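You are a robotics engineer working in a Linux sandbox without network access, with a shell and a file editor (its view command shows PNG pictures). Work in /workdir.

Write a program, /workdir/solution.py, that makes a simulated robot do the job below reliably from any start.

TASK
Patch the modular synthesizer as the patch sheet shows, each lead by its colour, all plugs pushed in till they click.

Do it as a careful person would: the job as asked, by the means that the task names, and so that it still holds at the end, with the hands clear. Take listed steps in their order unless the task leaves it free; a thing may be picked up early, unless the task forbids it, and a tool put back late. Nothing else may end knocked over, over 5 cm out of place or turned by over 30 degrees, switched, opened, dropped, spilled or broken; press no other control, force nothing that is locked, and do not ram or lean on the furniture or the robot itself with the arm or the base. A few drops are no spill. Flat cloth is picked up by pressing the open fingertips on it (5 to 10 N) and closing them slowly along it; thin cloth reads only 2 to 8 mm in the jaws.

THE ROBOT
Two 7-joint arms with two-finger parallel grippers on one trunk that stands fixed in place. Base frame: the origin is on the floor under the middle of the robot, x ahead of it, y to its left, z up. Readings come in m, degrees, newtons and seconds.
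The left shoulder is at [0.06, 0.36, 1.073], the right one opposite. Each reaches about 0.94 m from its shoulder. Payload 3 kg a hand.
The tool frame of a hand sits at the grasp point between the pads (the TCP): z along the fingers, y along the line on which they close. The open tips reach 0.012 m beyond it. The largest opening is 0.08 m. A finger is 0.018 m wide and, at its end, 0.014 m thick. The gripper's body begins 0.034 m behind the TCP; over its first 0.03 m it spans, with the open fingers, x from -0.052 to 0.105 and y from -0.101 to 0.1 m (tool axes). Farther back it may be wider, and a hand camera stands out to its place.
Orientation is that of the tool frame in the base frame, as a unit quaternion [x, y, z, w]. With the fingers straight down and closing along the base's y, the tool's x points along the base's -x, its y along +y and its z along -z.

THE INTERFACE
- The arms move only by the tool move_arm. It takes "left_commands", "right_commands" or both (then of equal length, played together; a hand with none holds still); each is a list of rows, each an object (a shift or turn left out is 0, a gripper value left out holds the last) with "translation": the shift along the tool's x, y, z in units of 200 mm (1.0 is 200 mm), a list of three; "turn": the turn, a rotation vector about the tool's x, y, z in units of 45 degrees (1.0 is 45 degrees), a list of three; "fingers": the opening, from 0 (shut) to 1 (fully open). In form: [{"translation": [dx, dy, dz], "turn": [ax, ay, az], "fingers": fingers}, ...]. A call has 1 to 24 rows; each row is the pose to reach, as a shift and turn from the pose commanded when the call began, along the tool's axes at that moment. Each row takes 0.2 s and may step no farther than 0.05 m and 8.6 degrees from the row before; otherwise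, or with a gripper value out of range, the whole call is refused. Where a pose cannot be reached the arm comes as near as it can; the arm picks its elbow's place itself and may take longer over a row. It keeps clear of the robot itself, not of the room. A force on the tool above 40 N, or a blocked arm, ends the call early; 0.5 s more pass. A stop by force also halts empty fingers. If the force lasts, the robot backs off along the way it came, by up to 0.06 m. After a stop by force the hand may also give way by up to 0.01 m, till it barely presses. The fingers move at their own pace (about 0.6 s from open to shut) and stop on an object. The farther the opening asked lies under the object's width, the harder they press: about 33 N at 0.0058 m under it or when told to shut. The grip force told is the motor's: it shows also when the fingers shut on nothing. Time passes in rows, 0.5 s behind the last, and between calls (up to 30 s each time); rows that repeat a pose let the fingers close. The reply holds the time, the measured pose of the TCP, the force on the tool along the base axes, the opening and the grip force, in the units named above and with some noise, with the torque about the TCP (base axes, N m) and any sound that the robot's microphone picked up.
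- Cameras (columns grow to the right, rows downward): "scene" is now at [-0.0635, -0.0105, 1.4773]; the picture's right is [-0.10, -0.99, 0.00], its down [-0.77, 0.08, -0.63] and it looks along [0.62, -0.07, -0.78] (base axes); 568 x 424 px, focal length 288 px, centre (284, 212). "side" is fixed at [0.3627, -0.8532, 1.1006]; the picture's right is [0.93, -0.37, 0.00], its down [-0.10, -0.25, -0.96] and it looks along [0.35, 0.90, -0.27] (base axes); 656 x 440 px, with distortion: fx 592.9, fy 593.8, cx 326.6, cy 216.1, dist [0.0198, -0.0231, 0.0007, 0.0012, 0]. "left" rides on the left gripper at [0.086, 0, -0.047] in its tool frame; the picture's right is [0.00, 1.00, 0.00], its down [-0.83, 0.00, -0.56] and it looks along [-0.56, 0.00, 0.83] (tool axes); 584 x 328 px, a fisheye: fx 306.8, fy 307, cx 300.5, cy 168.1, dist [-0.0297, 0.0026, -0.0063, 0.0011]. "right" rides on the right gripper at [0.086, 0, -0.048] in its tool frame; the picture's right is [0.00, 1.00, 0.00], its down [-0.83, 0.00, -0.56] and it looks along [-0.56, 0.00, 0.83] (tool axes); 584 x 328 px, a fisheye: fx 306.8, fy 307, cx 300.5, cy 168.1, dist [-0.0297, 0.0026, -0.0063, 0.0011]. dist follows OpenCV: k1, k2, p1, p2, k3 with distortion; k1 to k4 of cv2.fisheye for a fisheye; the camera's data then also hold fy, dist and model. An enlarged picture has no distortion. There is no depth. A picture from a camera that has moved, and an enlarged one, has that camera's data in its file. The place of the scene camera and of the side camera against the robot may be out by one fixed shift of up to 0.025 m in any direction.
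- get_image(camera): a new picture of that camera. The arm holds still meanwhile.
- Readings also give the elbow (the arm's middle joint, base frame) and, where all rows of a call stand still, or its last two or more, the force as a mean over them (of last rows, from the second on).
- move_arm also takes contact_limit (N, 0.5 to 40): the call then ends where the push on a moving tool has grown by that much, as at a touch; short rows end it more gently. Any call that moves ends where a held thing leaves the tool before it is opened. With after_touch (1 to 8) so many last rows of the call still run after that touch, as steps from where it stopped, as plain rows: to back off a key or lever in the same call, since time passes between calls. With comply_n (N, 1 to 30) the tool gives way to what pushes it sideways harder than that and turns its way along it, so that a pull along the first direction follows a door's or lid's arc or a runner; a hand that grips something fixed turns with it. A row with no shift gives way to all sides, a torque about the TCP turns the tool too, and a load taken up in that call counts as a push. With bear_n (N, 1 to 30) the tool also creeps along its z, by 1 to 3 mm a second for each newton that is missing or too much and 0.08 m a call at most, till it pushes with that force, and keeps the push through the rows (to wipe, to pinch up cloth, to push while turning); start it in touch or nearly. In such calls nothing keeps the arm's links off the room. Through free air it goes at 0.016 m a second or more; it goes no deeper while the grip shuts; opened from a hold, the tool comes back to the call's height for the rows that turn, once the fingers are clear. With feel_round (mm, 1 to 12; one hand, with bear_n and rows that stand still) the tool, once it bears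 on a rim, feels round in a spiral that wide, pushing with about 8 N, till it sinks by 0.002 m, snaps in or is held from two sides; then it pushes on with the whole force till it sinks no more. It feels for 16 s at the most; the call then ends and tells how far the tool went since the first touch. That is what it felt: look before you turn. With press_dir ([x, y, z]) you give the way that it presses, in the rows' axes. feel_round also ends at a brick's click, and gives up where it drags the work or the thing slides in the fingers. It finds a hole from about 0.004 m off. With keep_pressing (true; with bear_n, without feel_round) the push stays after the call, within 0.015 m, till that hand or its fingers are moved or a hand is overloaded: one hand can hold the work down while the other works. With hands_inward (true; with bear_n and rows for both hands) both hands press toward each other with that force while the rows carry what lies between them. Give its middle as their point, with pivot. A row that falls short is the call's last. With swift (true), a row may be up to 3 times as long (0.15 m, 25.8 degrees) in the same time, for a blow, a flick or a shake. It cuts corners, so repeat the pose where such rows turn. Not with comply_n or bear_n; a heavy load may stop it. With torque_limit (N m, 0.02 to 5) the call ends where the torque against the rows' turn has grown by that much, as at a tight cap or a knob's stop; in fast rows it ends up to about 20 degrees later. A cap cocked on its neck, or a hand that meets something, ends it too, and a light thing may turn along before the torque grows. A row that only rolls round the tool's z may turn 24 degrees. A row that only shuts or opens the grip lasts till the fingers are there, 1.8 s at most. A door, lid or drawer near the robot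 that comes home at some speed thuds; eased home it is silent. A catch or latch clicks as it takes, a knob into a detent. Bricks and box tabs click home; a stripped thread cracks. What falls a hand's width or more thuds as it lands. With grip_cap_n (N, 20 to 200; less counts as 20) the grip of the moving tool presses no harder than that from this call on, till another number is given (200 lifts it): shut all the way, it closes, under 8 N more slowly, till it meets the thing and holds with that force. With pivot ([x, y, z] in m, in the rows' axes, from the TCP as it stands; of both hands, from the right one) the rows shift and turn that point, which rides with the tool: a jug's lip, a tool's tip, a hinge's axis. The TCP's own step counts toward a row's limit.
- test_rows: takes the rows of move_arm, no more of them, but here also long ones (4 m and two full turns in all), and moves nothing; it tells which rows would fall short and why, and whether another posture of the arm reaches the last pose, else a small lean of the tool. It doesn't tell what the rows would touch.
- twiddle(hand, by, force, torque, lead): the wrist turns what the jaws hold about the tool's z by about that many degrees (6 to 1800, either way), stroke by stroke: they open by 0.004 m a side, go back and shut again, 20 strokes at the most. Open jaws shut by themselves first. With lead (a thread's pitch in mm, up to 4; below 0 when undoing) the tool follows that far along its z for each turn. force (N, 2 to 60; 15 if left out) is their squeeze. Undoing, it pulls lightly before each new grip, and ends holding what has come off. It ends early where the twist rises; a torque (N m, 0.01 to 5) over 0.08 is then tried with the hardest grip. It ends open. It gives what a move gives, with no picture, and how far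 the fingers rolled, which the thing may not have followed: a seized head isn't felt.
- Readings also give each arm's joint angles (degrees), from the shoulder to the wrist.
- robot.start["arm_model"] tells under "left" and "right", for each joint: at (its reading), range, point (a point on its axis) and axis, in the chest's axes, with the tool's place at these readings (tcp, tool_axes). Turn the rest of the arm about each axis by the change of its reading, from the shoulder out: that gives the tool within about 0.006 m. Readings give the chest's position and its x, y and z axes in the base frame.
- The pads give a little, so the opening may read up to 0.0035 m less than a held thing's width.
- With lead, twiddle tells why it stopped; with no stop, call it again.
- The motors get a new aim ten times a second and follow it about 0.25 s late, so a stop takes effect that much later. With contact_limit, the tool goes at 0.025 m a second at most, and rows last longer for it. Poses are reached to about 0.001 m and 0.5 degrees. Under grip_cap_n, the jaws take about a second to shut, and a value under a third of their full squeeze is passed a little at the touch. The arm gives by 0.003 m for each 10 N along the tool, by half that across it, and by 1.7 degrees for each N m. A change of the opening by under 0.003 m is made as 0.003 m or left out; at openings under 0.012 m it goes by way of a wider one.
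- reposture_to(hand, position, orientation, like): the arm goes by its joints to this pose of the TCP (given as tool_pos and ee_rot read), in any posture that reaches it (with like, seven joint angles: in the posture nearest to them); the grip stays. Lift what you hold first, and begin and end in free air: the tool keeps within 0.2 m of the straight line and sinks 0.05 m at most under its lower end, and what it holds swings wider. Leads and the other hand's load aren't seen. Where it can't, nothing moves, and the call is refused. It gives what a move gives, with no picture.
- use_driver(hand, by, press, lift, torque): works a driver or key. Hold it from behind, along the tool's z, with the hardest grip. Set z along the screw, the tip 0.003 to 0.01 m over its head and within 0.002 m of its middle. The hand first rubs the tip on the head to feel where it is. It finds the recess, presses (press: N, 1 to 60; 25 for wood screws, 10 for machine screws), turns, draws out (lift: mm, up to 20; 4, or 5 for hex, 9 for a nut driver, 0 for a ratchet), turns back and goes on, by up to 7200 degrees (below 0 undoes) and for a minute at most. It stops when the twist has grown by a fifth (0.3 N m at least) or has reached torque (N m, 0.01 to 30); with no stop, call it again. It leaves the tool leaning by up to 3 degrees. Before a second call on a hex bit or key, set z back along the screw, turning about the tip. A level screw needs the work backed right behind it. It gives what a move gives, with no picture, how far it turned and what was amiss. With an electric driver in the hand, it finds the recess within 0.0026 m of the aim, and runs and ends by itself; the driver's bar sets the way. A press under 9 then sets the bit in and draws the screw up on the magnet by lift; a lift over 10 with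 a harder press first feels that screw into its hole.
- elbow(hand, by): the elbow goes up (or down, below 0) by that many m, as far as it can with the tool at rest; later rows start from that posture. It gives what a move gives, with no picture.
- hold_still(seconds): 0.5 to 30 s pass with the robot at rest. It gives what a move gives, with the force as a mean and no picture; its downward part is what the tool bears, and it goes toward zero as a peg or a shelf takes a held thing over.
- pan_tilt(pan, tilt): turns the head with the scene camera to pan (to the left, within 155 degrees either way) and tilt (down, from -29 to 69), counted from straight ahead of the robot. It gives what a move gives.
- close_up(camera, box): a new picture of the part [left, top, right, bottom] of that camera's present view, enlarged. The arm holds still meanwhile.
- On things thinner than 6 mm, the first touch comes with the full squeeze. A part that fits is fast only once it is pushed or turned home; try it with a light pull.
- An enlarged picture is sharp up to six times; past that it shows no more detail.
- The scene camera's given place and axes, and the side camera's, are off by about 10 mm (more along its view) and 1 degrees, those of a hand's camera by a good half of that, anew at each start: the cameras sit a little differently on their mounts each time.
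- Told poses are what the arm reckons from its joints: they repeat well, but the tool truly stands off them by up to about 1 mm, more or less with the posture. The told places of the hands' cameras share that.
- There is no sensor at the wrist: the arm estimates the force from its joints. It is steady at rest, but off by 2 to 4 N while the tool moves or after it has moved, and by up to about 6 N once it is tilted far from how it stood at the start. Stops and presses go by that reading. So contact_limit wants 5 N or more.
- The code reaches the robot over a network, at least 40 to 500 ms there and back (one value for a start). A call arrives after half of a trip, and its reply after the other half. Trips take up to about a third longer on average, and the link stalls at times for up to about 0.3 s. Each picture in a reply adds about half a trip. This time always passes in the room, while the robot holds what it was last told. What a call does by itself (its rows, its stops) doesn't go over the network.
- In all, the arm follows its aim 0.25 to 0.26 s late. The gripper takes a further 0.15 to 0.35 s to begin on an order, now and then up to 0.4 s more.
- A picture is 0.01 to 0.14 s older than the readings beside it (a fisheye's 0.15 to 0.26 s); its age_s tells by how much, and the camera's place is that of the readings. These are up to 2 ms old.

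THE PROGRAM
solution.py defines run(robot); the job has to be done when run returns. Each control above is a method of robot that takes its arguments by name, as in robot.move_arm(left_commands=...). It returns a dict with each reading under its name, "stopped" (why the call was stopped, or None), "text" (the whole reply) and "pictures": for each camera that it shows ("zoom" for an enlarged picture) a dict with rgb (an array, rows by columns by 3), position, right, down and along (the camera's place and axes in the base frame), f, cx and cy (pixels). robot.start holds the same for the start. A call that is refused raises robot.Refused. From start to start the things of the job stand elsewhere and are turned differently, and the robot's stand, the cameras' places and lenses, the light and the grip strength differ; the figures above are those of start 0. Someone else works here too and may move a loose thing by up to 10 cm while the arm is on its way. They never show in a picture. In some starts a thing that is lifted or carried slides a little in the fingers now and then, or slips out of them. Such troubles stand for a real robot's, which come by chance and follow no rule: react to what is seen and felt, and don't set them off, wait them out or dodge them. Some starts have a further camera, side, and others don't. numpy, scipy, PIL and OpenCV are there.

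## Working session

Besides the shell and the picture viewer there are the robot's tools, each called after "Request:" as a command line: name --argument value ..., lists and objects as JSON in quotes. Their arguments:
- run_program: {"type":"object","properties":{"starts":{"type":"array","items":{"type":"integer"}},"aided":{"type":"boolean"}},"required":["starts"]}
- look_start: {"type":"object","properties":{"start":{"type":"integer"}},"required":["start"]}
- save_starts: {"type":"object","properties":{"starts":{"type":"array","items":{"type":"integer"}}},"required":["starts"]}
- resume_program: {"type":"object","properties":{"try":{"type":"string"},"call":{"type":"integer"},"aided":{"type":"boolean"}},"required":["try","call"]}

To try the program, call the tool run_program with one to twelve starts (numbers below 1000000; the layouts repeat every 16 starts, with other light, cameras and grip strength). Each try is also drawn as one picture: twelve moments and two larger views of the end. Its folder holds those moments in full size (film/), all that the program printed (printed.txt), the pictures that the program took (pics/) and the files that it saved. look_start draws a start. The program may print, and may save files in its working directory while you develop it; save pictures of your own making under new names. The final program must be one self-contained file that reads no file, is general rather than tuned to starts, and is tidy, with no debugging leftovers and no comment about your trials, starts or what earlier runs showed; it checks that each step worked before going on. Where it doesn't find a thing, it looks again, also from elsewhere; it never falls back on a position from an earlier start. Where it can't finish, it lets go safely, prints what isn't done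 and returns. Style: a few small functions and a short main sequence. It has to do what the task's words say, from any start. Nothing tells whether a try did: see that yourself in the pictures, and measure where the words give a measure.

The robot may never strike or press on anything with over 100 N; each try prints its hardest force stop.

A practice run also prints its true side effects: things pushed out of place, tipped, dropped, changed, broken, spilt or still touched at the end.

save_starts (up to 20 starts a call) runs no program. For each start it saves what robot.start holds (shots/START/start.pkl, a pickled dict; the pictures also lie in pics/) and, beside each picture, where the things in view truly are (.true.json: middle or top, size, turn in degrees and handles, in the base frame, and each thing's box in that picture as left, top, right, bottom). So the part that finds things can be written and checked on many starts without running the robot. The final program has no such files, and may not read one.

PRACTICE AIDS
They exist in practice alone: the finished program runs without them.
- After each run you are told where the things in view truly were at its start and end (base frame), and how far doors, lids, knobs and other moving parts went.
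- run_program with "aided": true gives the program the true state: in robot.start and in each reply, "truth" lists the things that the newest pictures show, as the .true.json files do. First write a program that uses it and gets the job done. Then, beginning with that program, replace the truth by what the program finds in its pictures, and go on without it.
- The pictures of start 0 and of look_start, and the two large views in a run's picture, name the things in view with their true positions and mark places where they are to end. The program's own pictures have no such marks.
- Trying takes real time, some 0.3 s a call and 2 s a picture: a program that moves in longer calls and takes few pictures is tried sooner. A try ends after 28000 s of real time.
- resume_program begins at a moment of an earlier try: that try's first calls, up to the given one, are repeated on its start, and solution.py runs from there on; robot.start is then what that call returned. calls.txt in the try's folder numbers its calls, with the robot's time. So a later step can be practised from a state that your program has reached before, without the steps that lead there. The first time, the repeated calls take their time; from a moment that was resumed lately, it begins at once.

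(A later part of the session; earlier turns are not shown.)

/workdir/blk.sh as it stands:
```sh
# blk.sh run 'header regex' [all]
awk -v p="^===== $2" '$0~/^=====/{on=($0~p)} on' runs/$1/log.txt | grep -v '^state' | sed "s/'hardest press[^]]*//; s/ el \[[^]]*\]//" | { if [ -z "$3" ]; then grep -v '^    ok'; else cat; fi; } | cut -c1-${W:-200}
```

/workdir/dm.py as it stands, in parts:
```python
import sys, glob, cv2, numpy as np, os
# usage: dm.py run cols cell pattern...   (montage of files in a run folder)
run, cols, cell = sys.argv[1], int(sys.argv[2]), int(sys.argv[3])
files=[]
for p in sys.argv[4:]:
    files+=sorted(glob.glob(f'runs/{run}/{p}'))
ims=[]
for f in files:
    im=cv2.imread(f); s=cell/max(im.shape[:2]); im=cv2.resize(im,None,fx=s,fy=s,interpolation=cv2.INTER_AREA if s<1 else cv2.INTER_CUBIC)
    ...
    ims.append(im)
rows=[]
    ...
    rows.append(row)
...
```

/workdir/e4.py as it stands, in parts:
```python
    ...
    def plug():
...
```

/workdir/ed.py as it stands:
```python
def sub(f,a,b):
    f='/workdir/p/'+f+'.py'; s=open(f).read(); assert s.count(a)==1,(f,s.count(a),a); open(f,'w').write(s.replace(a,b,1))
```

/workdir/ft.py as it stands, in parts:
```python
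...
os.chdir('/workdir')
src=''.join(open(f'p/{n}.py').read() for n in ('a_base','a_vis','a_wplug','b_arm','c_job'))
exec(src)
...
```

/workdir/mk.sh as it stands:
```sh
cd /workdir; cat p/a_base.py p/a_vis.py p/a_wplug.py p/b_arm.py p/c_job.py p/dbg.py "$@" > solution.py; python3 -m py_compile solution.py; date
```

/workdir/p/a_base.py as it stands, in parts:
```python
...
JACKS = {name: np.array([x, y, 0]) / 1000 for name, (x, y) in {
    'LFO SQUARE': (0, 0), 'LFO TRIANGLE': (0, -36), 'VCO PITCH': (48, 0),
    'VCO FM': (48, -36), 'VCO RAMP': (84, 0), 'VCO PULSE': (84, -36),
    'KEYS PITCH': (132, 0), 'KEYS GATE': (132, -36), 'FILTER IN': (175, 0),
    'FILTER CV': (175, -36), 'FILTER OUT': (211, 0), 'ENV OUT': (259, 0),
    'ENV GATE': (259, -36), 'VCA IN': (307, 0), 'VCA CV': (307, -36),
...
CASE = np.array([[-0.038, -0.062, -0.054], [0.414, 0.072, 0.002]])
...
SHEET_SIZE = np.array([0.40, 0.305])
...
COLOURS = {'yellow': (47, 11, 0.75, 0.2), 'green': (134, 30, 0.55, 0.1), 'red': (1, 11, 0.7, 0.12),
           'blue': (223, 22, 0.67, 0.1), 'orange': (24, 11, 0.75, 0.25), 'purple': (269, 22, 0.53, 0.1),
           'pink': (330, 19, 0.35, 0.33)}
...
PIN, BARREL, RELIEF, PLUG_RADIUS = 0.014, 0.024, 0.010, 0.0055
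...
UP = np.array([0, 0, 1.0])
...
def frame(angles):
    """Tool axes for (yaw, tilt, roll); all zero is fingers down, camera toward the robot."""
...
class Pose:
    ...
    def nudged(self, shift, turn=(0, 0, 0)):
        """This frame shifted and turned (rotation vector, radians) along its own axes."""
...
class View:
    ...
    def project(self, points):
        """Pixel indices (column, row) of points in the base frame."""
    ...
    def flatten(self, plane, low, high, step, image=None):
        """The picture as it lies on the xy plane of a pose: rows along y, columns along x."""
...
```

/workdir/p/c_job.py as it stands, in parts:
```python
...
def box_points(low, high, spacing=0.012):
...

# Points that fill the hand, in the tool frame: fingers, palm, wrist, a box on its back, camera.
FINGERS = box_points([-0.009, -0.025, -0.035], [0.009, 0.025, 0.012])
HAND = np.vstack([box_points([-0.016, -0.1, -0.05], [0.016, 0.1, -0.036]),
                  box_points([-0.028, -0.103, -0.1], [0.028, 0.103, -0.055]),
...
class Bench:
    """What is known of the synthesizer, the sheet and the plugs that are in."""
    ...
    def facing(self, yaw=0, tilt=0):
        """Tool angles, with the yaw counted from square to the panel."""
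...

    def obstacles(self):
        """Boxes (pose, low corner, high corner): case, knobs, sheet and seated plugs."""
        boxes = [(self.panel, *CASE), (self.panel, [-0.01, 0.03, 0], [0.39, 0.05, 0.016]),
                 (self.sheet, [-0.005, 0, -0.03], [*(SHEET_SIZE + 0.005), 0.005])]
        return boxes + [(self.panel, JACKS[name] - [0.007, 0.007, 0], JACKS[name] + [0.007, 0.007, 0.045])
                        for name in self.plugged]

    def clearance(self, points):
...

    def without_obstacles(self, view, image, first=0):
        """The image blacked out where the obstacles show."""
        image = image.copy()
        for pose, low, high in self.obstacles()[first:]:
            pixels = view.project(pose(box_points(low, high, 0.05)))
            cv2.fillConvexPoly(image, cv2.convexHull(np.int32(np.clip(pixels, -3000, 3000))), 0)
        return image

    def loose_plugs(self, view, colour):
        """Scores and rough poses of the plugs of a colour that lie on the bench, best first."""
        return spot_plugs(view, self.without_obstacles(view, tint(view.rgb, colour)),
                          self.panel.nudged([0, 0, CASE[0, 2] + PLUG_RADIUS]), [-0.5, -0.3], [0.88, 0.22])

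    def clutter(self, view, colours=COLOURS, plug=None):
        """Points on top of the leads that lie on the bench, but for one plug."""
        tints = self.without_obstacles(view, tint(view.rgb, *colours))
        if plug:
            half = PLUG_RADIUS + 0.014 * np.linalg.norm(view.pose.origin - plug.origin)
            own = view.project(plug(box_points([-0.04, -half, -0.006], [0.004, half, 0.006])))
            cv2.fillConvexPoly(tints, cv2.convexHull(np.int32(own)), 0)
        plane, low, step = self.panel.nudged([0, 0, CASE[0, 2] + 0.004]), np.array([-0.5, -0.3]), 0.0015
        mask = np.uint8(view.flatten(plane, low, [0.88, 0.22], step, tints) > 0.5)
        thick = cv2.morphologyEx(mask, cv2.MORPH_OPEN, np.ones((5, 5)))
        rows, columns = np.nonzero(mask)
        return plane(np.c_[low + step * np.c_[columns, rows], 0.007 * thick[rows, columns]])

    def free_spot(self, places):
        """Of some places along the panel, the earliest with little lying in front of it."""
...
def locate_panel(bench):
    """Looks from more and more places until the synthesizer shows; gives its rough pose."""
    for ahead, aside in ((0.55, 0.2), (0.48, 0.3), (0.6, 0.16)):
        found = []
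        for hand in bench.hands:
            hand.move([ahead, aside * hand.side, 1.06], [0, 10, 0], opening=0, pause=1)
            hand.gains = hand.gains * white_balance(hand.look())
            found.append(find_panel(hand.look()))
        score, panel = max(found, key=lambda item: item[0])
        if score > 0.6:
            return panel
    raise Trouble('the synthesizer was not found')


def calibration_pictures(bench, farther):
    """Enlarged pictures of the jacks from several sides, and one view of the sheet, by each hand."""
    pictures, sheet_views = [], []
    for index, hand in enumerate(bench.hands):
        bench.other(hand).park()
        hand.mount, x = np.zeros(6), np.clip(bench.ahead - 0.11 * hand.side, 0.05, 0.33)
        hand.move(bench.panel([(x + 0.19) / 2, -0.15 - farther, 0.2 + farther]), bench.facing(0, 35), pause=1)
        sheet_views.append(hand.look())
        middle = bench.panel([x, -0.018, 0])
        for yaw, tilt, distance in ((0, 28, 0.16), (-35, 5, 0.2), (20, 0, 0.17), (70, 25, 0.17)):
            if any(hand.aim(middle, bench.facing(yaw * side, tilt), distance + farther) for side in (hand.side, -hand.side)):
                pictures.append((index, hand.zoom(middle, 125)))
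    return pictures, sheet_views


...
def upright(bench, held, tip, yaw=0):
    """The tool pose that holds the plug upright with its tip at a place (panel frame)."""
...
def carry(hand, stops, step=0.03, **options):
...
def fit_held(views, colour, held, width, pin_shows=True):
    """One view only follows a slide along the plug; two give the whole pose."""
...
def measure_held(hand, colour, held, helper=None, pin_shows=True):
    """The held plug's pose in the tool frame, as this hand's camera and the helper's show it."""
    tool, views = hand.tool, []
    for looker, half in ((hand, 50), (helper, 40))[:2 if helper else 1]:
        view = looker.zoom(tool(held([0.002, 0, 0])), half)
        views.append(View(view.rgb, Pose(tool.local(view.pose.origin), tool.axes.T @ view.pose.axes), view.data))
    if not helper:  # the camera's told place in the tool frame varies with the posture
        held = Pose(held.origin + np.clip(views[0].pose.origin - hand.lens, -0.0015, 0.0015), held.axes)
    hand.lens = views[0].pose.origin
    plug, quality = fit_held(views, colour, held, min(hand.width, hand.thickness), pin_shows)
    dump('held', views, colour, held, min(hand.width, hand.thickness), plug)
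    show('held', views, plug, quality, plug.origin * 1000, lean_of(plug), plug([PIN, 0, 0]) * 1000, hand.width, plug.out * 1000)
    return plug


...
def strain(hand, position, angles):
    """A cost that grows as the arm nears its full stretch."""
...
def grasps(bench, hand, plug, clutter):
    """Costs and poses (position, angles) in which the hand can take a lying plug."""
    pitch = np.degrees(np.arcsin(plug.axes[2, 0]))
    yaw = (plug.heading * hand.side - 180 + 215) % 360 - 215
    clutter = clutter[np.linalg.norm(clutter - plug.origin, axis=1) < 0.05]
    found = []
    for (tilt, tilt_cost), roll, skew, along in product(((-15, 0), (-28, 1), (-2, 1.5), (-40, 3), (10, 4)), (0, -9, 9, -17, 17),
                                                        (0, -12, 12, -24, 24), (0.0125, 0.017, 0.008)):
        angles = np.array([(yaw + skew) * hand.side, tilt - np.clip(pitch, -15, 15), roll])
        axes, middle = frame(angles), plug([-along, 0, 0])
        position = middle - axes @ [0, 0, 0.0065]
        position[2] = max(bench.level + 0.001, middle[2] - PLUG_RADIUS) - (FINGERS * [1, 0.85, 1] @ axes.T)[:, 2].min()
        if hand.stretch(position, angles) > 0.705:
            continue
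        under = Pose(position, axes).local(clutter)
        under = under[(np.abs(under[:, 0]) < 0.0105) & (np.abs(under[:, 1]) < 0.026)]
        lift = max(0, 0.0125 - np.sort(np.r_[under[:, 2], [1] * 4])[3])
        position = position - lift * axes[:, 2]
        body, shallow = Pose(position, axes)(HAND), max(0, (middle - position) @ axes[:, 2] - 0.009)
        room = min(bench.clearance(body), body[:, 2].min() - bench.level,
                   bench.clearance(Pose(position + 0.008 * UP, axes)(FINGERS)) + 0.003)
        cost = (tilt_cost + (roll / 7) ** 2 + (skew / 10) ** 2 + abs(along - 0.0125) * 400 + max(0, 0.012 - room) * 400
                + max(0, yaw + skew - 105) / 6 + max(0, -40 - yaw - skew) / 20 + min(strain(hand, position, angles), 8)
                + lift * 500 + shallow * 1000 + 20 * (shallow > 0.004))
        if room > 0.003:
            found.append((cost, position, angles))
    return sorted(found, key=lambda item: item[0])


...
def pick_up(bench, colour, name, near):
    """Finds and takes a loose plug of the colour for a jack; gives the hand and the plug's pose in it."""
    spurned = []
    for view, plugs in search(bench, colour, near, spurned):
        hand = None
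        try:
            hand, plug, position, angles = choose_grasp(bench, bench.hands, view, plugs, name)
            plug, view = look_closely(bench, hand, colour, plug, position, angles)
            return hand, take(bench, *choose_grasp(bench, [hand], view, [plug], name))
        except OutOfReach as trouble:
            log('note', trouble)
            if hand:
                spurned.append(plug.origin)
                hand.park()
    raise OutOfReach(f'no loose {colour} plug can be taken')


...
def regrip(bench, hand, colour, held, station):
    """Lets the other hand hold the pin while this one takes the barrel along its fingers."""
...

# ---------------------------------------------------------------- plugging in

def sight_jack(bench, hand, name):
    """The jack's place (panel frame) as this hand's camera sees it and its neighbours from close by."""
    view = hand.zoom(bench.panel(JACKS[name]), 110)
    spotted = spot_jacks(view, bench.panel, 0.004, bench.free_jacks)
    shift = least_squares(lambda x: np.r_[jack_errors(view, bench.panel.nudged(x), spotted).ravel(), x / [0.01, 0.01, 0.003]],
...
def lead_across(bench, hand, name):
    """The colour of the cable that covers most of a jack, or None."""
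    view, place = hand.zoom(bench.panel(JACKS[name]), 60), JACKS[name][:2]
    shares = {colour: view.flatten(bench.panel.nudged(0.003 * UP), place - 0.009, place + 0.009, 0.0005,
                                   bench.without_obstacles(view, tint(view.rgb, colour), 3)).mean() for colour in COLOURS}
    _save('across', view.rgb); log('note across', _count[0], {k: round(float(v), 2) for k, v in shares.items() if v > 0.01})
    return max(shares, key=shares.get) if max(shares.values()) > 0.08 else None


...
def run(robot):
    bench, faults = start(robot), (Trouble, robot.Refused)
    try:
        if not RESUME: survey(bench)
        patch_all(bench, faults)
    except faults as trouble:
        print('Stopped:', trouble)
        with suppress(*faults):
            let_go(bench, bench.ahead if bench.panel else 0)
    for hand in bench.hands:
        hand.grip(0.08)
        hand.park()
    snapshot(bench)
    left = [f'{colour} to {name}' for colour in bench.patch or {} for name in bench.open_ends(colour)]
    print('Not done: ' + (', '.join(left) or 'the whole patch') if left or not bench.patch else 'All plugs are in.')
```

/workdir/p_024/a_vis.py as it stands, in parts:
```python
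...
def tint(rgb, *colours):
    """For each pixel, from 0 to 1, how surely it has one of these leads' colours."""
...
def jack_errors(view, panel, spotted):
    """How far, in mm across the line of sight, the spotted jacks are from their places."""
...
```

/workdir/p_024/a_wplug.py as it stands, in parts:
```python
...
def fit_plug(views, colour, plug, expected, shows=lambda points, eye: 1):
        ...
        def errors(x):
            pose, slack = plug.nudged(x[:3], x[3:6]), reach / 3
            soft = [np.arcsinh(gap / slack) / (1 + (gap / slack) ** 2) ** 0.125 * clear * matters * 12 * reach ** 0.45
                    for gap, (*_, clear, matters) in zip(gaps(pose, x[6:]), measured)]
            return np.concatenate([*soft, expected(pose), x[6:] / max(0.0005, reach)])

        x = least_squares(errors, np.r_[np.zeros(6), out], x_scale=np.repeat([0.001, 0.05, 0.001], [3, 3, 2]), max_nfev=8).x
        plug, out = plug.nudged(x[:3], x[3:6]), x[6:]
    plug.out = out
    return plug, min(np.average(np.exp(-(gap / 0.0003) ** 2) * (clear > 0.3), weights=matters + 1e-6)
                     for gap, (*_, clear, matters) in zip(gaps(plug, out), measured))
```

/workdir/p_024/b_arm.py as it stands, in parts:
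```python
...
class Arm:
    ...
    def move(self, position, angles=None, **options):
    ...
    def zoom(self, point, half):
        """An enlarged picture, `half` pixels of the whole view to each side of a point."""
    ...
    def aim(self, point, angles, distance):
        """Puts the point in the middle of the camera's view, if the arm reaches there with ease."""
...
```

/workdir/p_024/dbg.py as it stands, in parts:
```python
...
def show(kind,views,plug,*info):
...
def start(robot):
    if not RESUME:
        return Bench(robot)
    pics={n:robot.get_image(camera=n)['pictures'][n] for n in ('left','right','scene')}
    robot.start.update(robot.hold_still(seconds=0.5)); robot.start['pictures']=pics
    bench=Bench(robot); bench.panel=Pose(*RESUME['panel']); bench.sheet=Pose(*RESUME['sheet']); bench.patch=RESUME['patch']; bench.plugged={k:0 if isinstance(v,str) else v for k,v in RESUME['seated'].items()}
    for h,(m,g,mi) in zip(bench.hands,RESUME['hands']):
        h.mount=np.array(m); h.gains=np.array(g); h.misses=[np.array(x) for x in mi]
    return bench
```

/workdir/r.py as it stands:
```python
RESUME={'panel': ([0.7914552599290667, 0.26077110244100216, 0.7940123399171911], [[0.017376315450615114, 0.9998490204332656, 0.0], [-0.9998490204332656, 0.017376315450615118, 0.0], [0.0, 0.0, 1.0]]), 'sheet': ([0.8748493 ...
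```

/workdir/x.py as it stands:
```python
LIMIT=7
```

View /workdir/v/m.png

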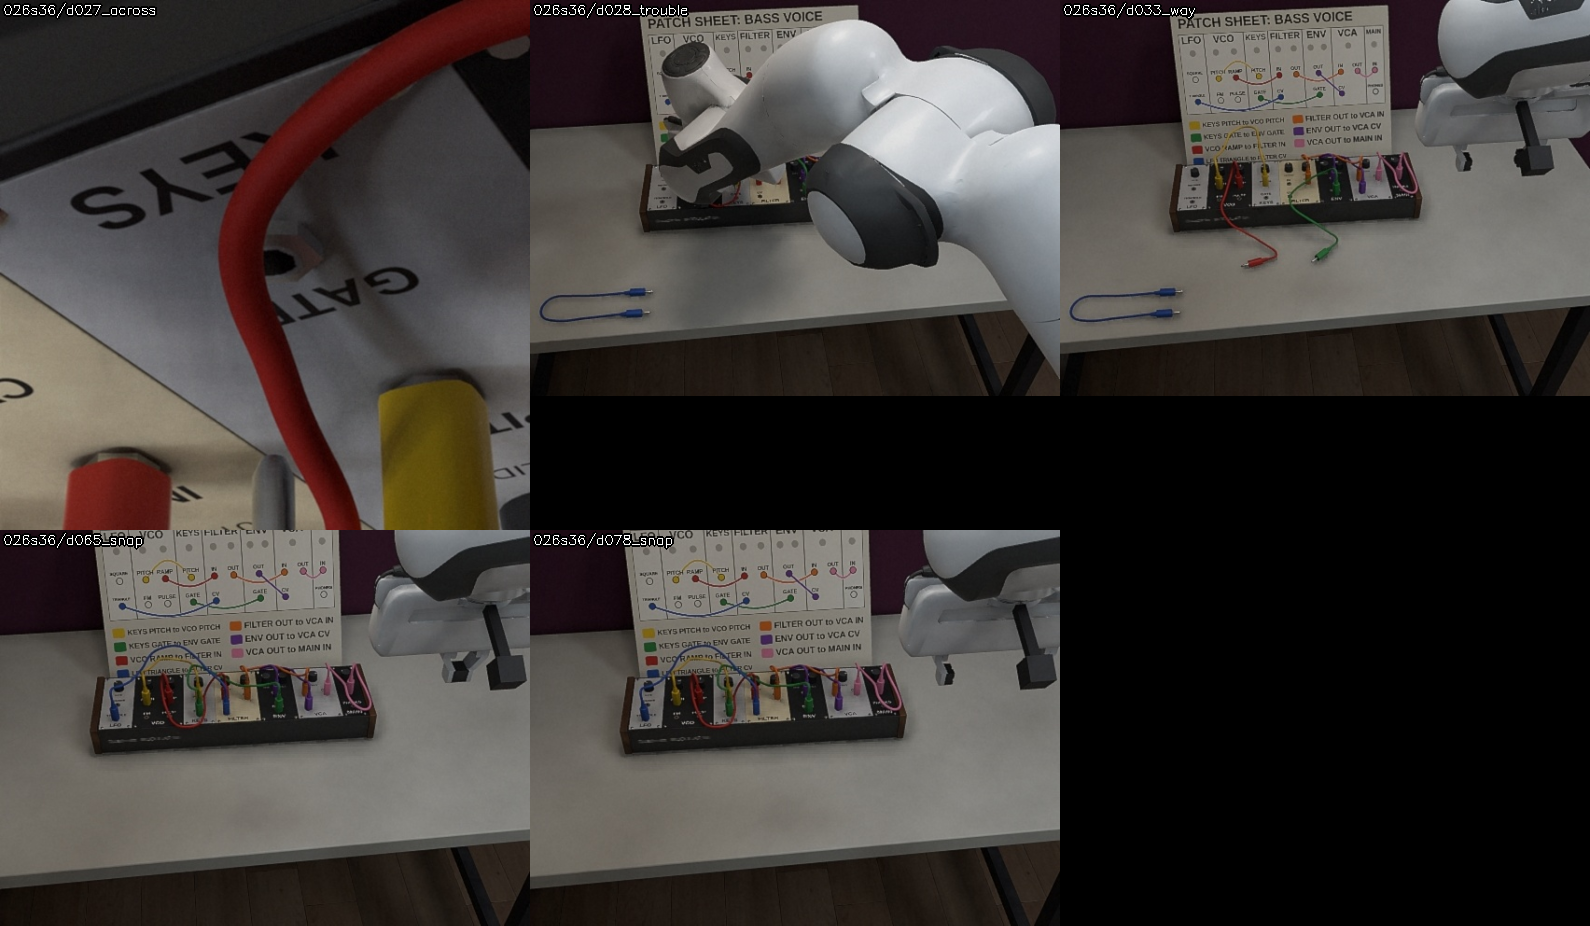

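Request:
resume_program --try "024_start41" --call 593

```text
start 41: the program ran to its end; ended at 1184 s after 149 calls; force stops 0; side effects: none; picture: runs/027_start41/film.png
truly, at the start (base frame, m): yellow patch lead middle [0.713, 0.365, 0.743]; yellow plug middle [0.69, 0.272, 0.745], turned -68.0 degrees; yellow plug middle [0.651, 0.292, 0.745], turned -171.0 degrees; green patch lead middle [0.637, -0.193, 0.743]; green plug middle [0.576, -0.119, 0.745], turned 67.0 degrees; green plug middle [0.615, -0.1, 0.745], turned 171.0 degrees; red patch lead middle [0.795, 0.474, 0.743]; red plug middle [0.842, 0.391, 0.745], turned -124.0 degrees; red plug middle [0.799, 0.379, 0.745], turned -124.0 degrees; blue patch lead middle [0.682, 0.455, 0.743]; blue plug middle [0.714, 0.365, 0.746], turned 96.0 degrees; blue plug middle [0.67, 0.36, 0.745], turned -12.0 degrees; orange patch lead middle [0.687, -0.294, 0.743]; orange plug middle [0.614, -0.23, 0.745], turned 177.0 degrees; orange plug middle [0.651, -0.206, 0.746], turned -61.0 degrees; purple patch lead middle [0.704, -0.039, 0.743]
truly, at the end (base frame, m): yellow patch lead middle [0.84, 0.155, 0.825]; yellow plug middle [0.793, 0.128, 0.804], turned 5.0 degrees; yellow plug middle [0.792, 0.212, 0.804], turned -21.0 degrees; green patch lead middle [0.806, 0.069, 0.841]; green plug middle [0.757, 0.128, 0.804], turned 165.0 degrees; green plug middle [0.76, 0.001, 0.803], turned 28.0 degrees; red patch lead middle [0.837, 0.118, 0.821]; red plug middle [0.794, 0.085, 0.804], turned 22.0 degrees; red plug middle [0.793, 0.176, 0.804], turned -24.0 degrees; blue patch lead middle [0.799, 0.175, 0.845]; blue plug middle [0.758, 0.085, 0.804], turned -3.0 degrees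; blue plug middle [0.755, 0.26, 0.803], turned 66.0 degrees; orange patch lead middle [0.775, -0.017, 0.818]; orange plug middle [0.797, -0.047, 0.804], turned -28.0 degrees; orange plug middle [0.795, 0.05, 0.804], turned 177.0 degrees; purple patch lead middle [0.824, -0.009, 0.82]
All plugs are in.
```

```bash
cd /workdir; sh blk.sh 027_start41 'blue LFO' | grep -v "^ *ok" | cut -c1-200 | head -20; sh blk.sh 026_start36 'green KEYS GATE' | grep BAD | cut -c1-330; python3 dm.py 027_start41 4 400 'd00[1-8]*'
```

```text
===== blue LFO TRIANGLE 0 972.2
search blue [(0.91, [-0.023, -0.148, -0.048], -119), (0.88, [-0.076, -0.136, -0.048], 81), (0.81, [0.022, -0.153, -0.048], -99), (0.68, [0.034, -0.156, -0.048], -99)]
grasp 6.2 left [0.6488 0.2926 0.7565] [61. -2.  9.]
show 1 pick 0.335 [-0.019 -0.148 -0.048] -113.2309 [0.059 0.273 0.96 ]
show 2 pick 0.287 [-0.023 -0.145 -0.051] -110.2896 [-0.103  0.281  0.954]
note the plug does not lie where it was seen
search blue [(0.85, [-0.076, -0.137, -0.048], 91), (0.81, [-0.065, -0.121, -0.048], 61), (0.76, [0.017, -0.16, -0.048], 91)]
grasp 7.6 left [0.6526 0.322  0.7565] [-89.  -2.  -9.]
show 3 pick 0.723 [-0.074 -0.134 -0.049] 77.0 [-0.045  0.214  0.976]
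show 4 pick 0.712 [-0.074 -0.135 -0.049] 76.0 [-0.077  0.13   0.989]
grasp 35.0 left [0.6502 0.3187 0.7627] [-104.  -11.   -9.]
short by 0.0002572721363225394
spot 0.06
show 5 held 0.608 [10.  -0.1 19.9] 71.8 [23.3  0.1 24.3] 0.0093 [ 0.393 -0.058]
show 6 held 0.812 [10.4 -0.8 19.3] 24.2 [16.2 -0.7 32.1] 0.0105 [ 0.601 -0.571]
jack LFO TRIANGLE True 2 [-0.2017 -0.2141 -0.0188]
show 7 held 0.951 [10.2  0.2 19.8] 23.9 [15.9  0.1 32.6] 0.0105 [0. 0.]
poke 0 0 [ 0.0165 -0.1012 -3.5084] [-1.1 -1.2  4.6]
poke 0 0 [ 0.1032  0.2321 -7.1108] [-1.3 -1.5  4.9]
push False [ 0.1069  0.3982 -9.407 ] [-2.7 -2.  21.4]
    BAD right t=1342.5 at [0.7358, -0.0194, 0.8496] F [2.2, -2.3, -2.4] w 0.0176 q [33, 45, -7, 92, -17, 24, 46] ["stopped in row 3 (right hand): the force on the tool changed by as much as was asked;
8
```

View /workdir/v/m.png

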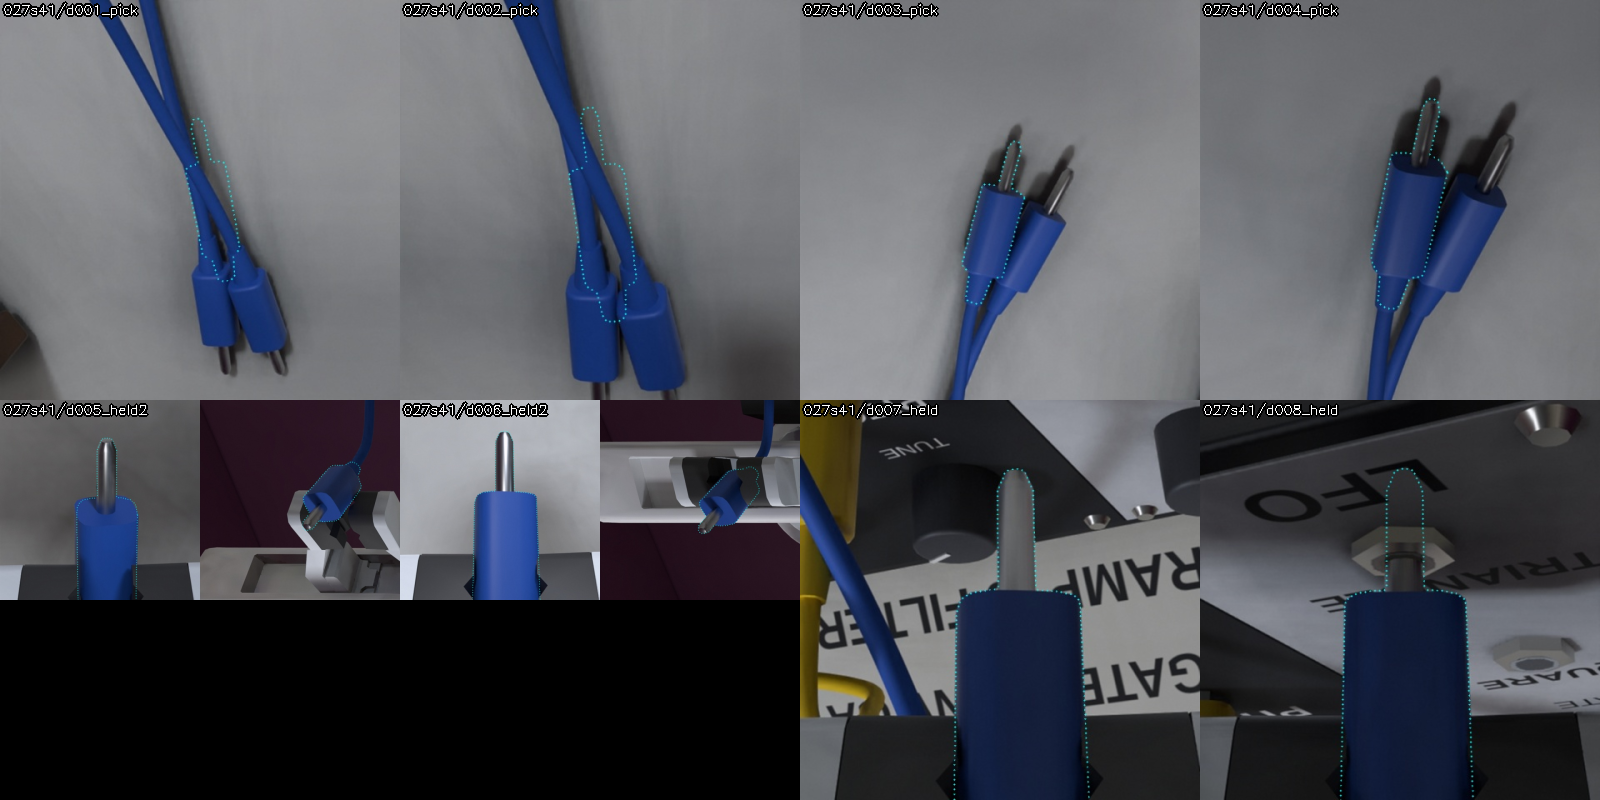

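```bash
cd /workdir; cat > fin.py <<'E'
import re
s=''.join(open(f'p/{n}.py').read() for n in ('a_base','a_vis','a_wplug','b_arm','c_job'))
out=[]
for l in s.split('\n'):
    if re.match(r'\s*(log|show|dump|_save|peek|snapshot|keep)\(',l) or l.strip()=='plug.out = out': continue
    out.append(l)
s='\n'.join(out).replace('start(robot)','Bench(robot)').replace('if not RESUME: survey','survey')
s=s.replace('plug, quality = fit_held(views, colour, held, min(hand.width, hand.thickness), pin_shows)\n    return plug','return fit_held(views, colour, held, min(hand.width, hand.thickness), pin_shows)[0]')
s=s.replace('except OutOfReach as trouble:','except OutOfReach:')
open('final.py','w').write(s.rstrip()+'\n')
E
python3 fin.py; wc -l final.py; awk 'length>120' final.py | wc -l; awk 'length>120 {print NR": "$0}' final.py; python3 -m pyflakes final.py 2>&1 | head
```

```text
1221 final.py
15
350:     tints = [tint(view.rgb, colour) - cv2.dilate(tint(view.rgb, *set(COLOURS) - {colour}), np.ones((3, 3))) for view in views]
359:             matters = np.array([1, 0.6, 0.7 if reach < 0.002 else 0])[parts] * np.where(points[:, 0] > PIN - 0.001, 2, 1)
373:         x = least_squares(errors, np.r_[np.zeros(6), out], x_scale=np.repeat([0.001, 0.05, 0.001], [3, 3, 2]), max_nfev=8).x
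679:             if any(hand.aim(middle, bench.facing(yaw * side, tilt), distance + farther) for side in (hand.side, -hand.side)):
767:         return np.r_[shift / 0.004, shift @ across / 0.0005 / leeway, plug([-0.014, 0, 0])[1] / 0.001, plug.axes[1, 0] / 0.03,
808:     for (tilt, tilt_cost), roll, skew, along in product(((-15, 0), (-28, 1), (-2, 1.5), (-40, 3), (10, 4)), (0, -9, 9, -17, 17),
878:         above = position + height * UP + aside * frame(angles)[:, 1] * np.sign(frame(angles)[:, 1] @ (hand.shoulder - position))
961:     held = regrip(bench, hand, colour, held, bench.panel([np.clip(jack[0], bench.ahead - 0.1, bench.ahead + 0.1), -0.19, 0.28]))
981:     carry(hand, stops + [upright(bench, held, jack + tip) for tip in ([0, 0.05, 0.12], [0, 0.045, 0.05], [0, 0, 0.04])], 0.02)
991:     shift = least_squares(lambda x: np.r_[jack_errors(view, bench.panel.nudged(x), spotted).ravel(), x / [0.01, 0.01, 0.003]],
1013:     for across, back in ((0, 0), (0, -1.5), (0, 1.5), (0, -3), (1.3, -0.7), (-1.3, -0.7), (1.3, 0.9), (-1.3, 0.9), (0, 3)):
1058:                                    bench.without_obstacles(view, tint(view.rgb, colour), 3)).mean() for colour in COLOURS}
1102:             heights.update({other: [height, *heights.get(other, [])] for other, height in found.items() if height is not None})
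1127:             spot = bench.panel([bench.free_spot(near + np.array([0, 0.03, -0.03, 0.06, -0.06])), -0.16, CASE[0, 2] + 0.03])
1161:         hand, held = pick_up(bench, colour, name, JACKS[first][0] if anchored else 0.19 + 0.22 * np.sign(JACKS[first][0] - 0.2))
python3.13: No module named pyflakes
```

```bash
cd /workdir; python3 - <<'E'
from ed import sub
sub('a_wplug','''    tints = [tint(view.rgb, colour) - cv2.dilate(tint(view.rgb, *set(COLOURS) - {colour}), np.ones((3, 3))) for view in views]
    out = np.zeros(2)
''','''    others, out = set(COLOURS) - {colour}, np.zeros(2)
    tints = [tint(view.rgb, colour) - cv2.dilate(tint(view.rgb, *others), np.ones((3, 3))) for view in views]
''')
sub('a_wplug',"matters = np.array([1, 0.6, 0.7 if reach < 0.002 else 0])[parts] * np.where(points[:, 0] > PIN - 0.001, 2, 1)",
"matters = np.array([1, 0.6, 0.7 * (reach < 0.002)])[parts] * np.where(points[:, 0] > PIN - 0.001, 2, 1)")
sub('a_wplug',"        x = least_squares(errors, np.r_[np.zeros(6), out], x_scale=np.repeat([0.001, 0.05, 0.001], [3, 3, 2]), max_nfev=8).x",
"        scales = np.repeat([0.001, 0.05, 0.001], [3, 3, 2])\n        x = least_squares(errors, np.r_[np.zeros(6), out], x_scale=scales, max_nfev=8).x")
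sub('c_job','''            if any(hand.aim(middle, bench.facing(yaw * side, tilt), distance + farther) for side in (hand.side, -hand.side)):''',
'''            ways = (bench.facing(yaw * side, tilt) for side in (hand.side, -hand.side))
            if any(hand.aim(middle, angles, distance + farther) for angles in ways):''')
sub('c_job','''        return np.r_[shift / 0.004, shift @ across / 0.0005 / leeway, plug([-0.014, 0, 0])[1] / 0.001, plug.axes[1, 0] / 0.03,
''','''        return np.r_[shift / 0.004, shift @ across / 0.0005 / leeway,
                     plug([-0.014, 0, 0])[1] / 0.001, plug.axes[1, 0] / 0.03,
''')
sub('c_job','''    found = []
    for (tilt, tilt_cost), roll, skew, along in product(((-15, 0), (-28, 1), (-2, 1.5), (-40, 3), (10, 4)), (0, -9, 9, -17, 17),
                                                        (0, -12, 12, -24, 24), (0.0125, 0.017, 0.008)):
''','''    tilt_costs, found = {-15: 0, -28: 1, -2: 1.5, -40: 3, 10: 4}, []
    for tilt, roll, skew, along in product(tilt_costs, (0, -9, 9, -17, 17), (0, -12, 12, -24, 24),
                                           (0.0125, 0.017, 0.008)):
''')
sub('c_job','''        cost = (tilt_cost + (roll / 7) ** 2 + (skew / 10) ** 2 + abs(along - 0.0125) * 400 + max(0, 0.012 - room) * 400
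                + max(0, yaw + skew - 105) / 6 + max(0, -40 - yaw - skew) / 20 + min(strain(hand, position, angles), 8)
                + lift * 500 + shallow * 1000 + 20 * (shallow > 0.004))
        if room > 0.003:
            found.append((cost, position, angles))
''','''        askew = tilt_costs[tilt] + (roll / 7) ** 2 + (skew / 10) ** 2 + abs(along - 0.0125) * 400
        awkward = max(0, yaw + skew - 105) / 6 + max(0, -40 - yaw - skew) / 20 + min(strain(hand, position, angles), 8)
        cramped = max(0, 0.012 - room) * 400 + lift * 500 + shallow * 1000 + 20 * (shallow > 0.004)
        if room > 0.003:
            found.append((askew + awkward + cramped, position, angles))
''')
sub('c_job','''    views = []
    for height, aside in ((0.13, 0.04), (0.07, 0)):
        above = position + height * UP + aside * frame(angles)[:, 1] * np.sign(frame(angles)[:, 1] @ (hand.shoulder - position))
        if not hand.move(above, angles, opening=0.02, pause=2):''','''    views, across = [], frame(angles)[:, 1]
    for offset in (0.13 * UP + 0.04 * across * np.sign(across @ (hand.shoulder - position)), 0.07 * UP):
        if not hand.move(position + offset, angles, opening=0.02, pause=2):''')
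sub('c_job','''    held = regrip(bench, hand, colour, held, bench.panel([np.clip(jack[0], bench.ahead - 0.1, bench.ahead + 0.1), -0.19, 0.28]))
''','''    station = bench.panel([np.clip(jack[0], bench.ahead - 0.1, bench.ahead + 0.1), -0.19, 0.28])
    held = regrip(bench, hand, colour, held, station)
''')
sub('c_job','''    carry(hand, stops + [upright(bench, held, jack + tip) for tip in ([0, 0.05, 0.12], [0, 0.045, 0.05], [0, 0, 0.04])], 0.02)
''','''    stops += [upright(bench, held, jack + tip) for tip in ([0, 0.05, 0.12], [0, 0.045, 0.05], [0, 0, 0.04])]
    carry(hand, stops, 0.02)
''')
sub('c_job','''    shift = least_squares(lambda x: np.r_[jack_errors(view, bench.panel.nudged(x), spotted).ravel(), x / [0.01, 0.01, 0.003]],
                          np.zeros(3), x_scale=0.001, loss='cauchy', f_scale=0.2).x
''','''
    def errors(shift):
        return np.r_[jack_errors(view, bench.panel.nudged(shift), spotted).ravel(), shift / [0.01, 0.01, 0.003]]

    shift = least_squares(errors, np.zeros(3), x_scale=0.001, loss='cauchy', f_scale=0.2).x
''')
sub('c_job','''    for across, back in ((0, 0), (0, -1.5), (0, 1.5), (0, -3), (1.3, -0.7), (-1.3, -0.7), (1.3, 0.9), (-1.3, 0.9), (0, 3)):
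''','''    for across, back in POKES:
''')
sub('c_job','''# ---------------------------------------------------------------- plugging in
''','''# ---------------------------------------------------------------- plugging in

# Where to feel for the hole, in mm to the side of and behind its expected place.
POKES = [(0, 0), (0, -1.5), (0, 1.5), (0, -3), (1.3, -0.7), (-1.3, -0.7), (1.3, 0.9), (-1.3, 0.9), (0, 3)]

''')
sub('c_job','''    view, place = hand.zoom(bench.panel(JACKS[name]), 60), JACKS[name][:2]
    shares = {colour: view.flatten(bench.panel.nudged(0.003 * UP), place - 0.009, place + 0.009, 0.0005,
                                   bench.without_obstacles(view, tint(view.rgb, colour), 3)).mean() for colour in COLOURS}
''','''    view, plane = hand.zoom(bench.panel(JACKS[name]), 60), bench.panel.nudged(JACKS[name] + 0.003 * UP)
    cables = {colour: blacked_out(view, tint(view.rgb, colour), bench.standing_plugs()) for colour in COLOURS}
    shares = {colour: view.flatten(plane, [-0.009] * 2, [0.009] * 2, 0.0005, image).mean()
              for colour, image in cables.items()}
''')
sub('c_job','''    def obstacles(self):
        """Boxes (pose, low corner, high corner): case, knobs, sheet and seated plugs."""
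        boxes = [(self.panel, *CASE), (self.panel, [-0.01, 0.03, 0], [0.39, 0.05, 0.016]),
                 (self.sheet, [-0.005, 0, -0.03], [*(SHEET_SIZE + 0.005), 0.005])]
        return boxes + [(self.panel, JACKS[name] - [0.007, 0.007, 0], JACKS[name] + [0.007, 0.007, 0.045])
                        for name in self.plugged]
''','''    def standing_plugs(self):
        """Boxes (pose, low corner, high corner) round the plugs that are in."""
        return [(self.panel, JACKS[name] - [0.007, 0.007, 0], JACKS[name] + [0.007, 0.007, 0.045])
                for name in self.plugged]

    def obstacles(self):
        """Boxes round the case, the knobs, the sheet and the plugs that are in."""
        return [(self.panel, *CASE), (self.panel, [-0.01, 0.03, 0], [0.39, 0.05, 0.016]),
                (self.sheet, [-0.005, 0, -0.03], [*(SHEET_SIZE + 0.005), 0.005]), *self.standing_plugs()]
''')
sub('c_job','''    def without_obstacles(self, view, image, first=0):
        """The image blacked out where the obstacles show."""
        image = image.copy()
        for pose, low, high in self.obstacles()[first:]:
            pixels = view.project(pose(box_points(low, high, 0.05)))
            cv2.fillConvexPoly(image, cv2.convexHull(np.int32(np.clip(pixels, -3000, 3000))), 0)
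        return image

''','')
sub('c_job','''

# Points that fill the hand''','''

def blacked_out(view, image, boxes):
    """The image without the parts where the boxes (pose, low corner, high corner) show."""
    image = image.copy()
    for pose, low, high in boxes:
        pixels = view.project(pose(box_points(low, high, 0.05)))
        cv2.fillConvexPoly(image, cv2.convexHull(np.int32(np.clip(pixels, -3000, 3000))), 0)
    return image


# Points that fill the hand''')
sub('c_job','"""Boxes (pose, low corner, high corner) round the plugs that are in."""','"""Boxes round the plugs that are in."""')
sub('c_job',"self.without_obstacles(view, tint(view.rgb, colour)),","blacked_out(view, tint(view.rgb, colour), self.obstacles()),")
sub('c_job','''        tints = self.without_obstacles(view, tint(view.rgb, *colours))
        if plug:
            half = PLUG_RADIUS + 0.014 * np.linalg.norm(view.pose.origin - plug.origin)
            own = view.project(plug(box_points([-0.04, -half, -0.006], [0.004, half, 0.006])))
            cv2.fillConvexPoly(tints, cv2.convexHull(np.int32(own)), 0)
''','''        boxes = self.obstacles()
        if plug:
            half = PLUG_RADIUS + 0.014 * np.linalg.norm(view.pose.origin - plug.origin)
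            boxes.append((plug, [-0.04, -half, -0.006], [0.004, half, 0.006]))
        tints = blacked_out(view, tint(view.rgb, *colours), boxes)
''')
sub('c_job','''            heights.update({other: [height, *heights.get(other, [])] for other, height in found.items() if height is not None})
''','''            for other in found:
                if found[other] is not None:
                    heights.setdefault(other, []).append(found[other])
''')
sub('c_job','''            spot = bench.panel([bench.free_spot(near + np.array([0, 0.03, -0.03, 0.06, -0.06])), -0.16, CASE[0, 2] + 0.03])
''','''            along = bench.free_spot(near + np.array([0, 0.03, -0.03, 0.06, -0.06]))
            spot = bench.panel([along, -0.16, CASE[0, 2] + 0.03])
''')
sub('c_job','''        hand, held = pick_up(bench, colour, name, JACKS[first][0] if anchored else 0.19 + 0.22 * np.sign(JACKS[first][0] - 0.2))
''','''        near = JACKS[first][0] if anchored else 0.19 + 0.22 * np.sign(JACKS[first][0] - 0.2)
        hand, held = pick_up(bench, colour, name, near)
''')
E
python3 fin.py; awk 'length>120 {print NR": "$0}' final.py; python3 -m py_compile final.py; grep -n "without_obstacles" p/*.py; sh mk.sh x.py; rm -rf p_024; cp -r p p_028
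```

```text
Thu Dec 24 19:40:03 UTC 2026
```

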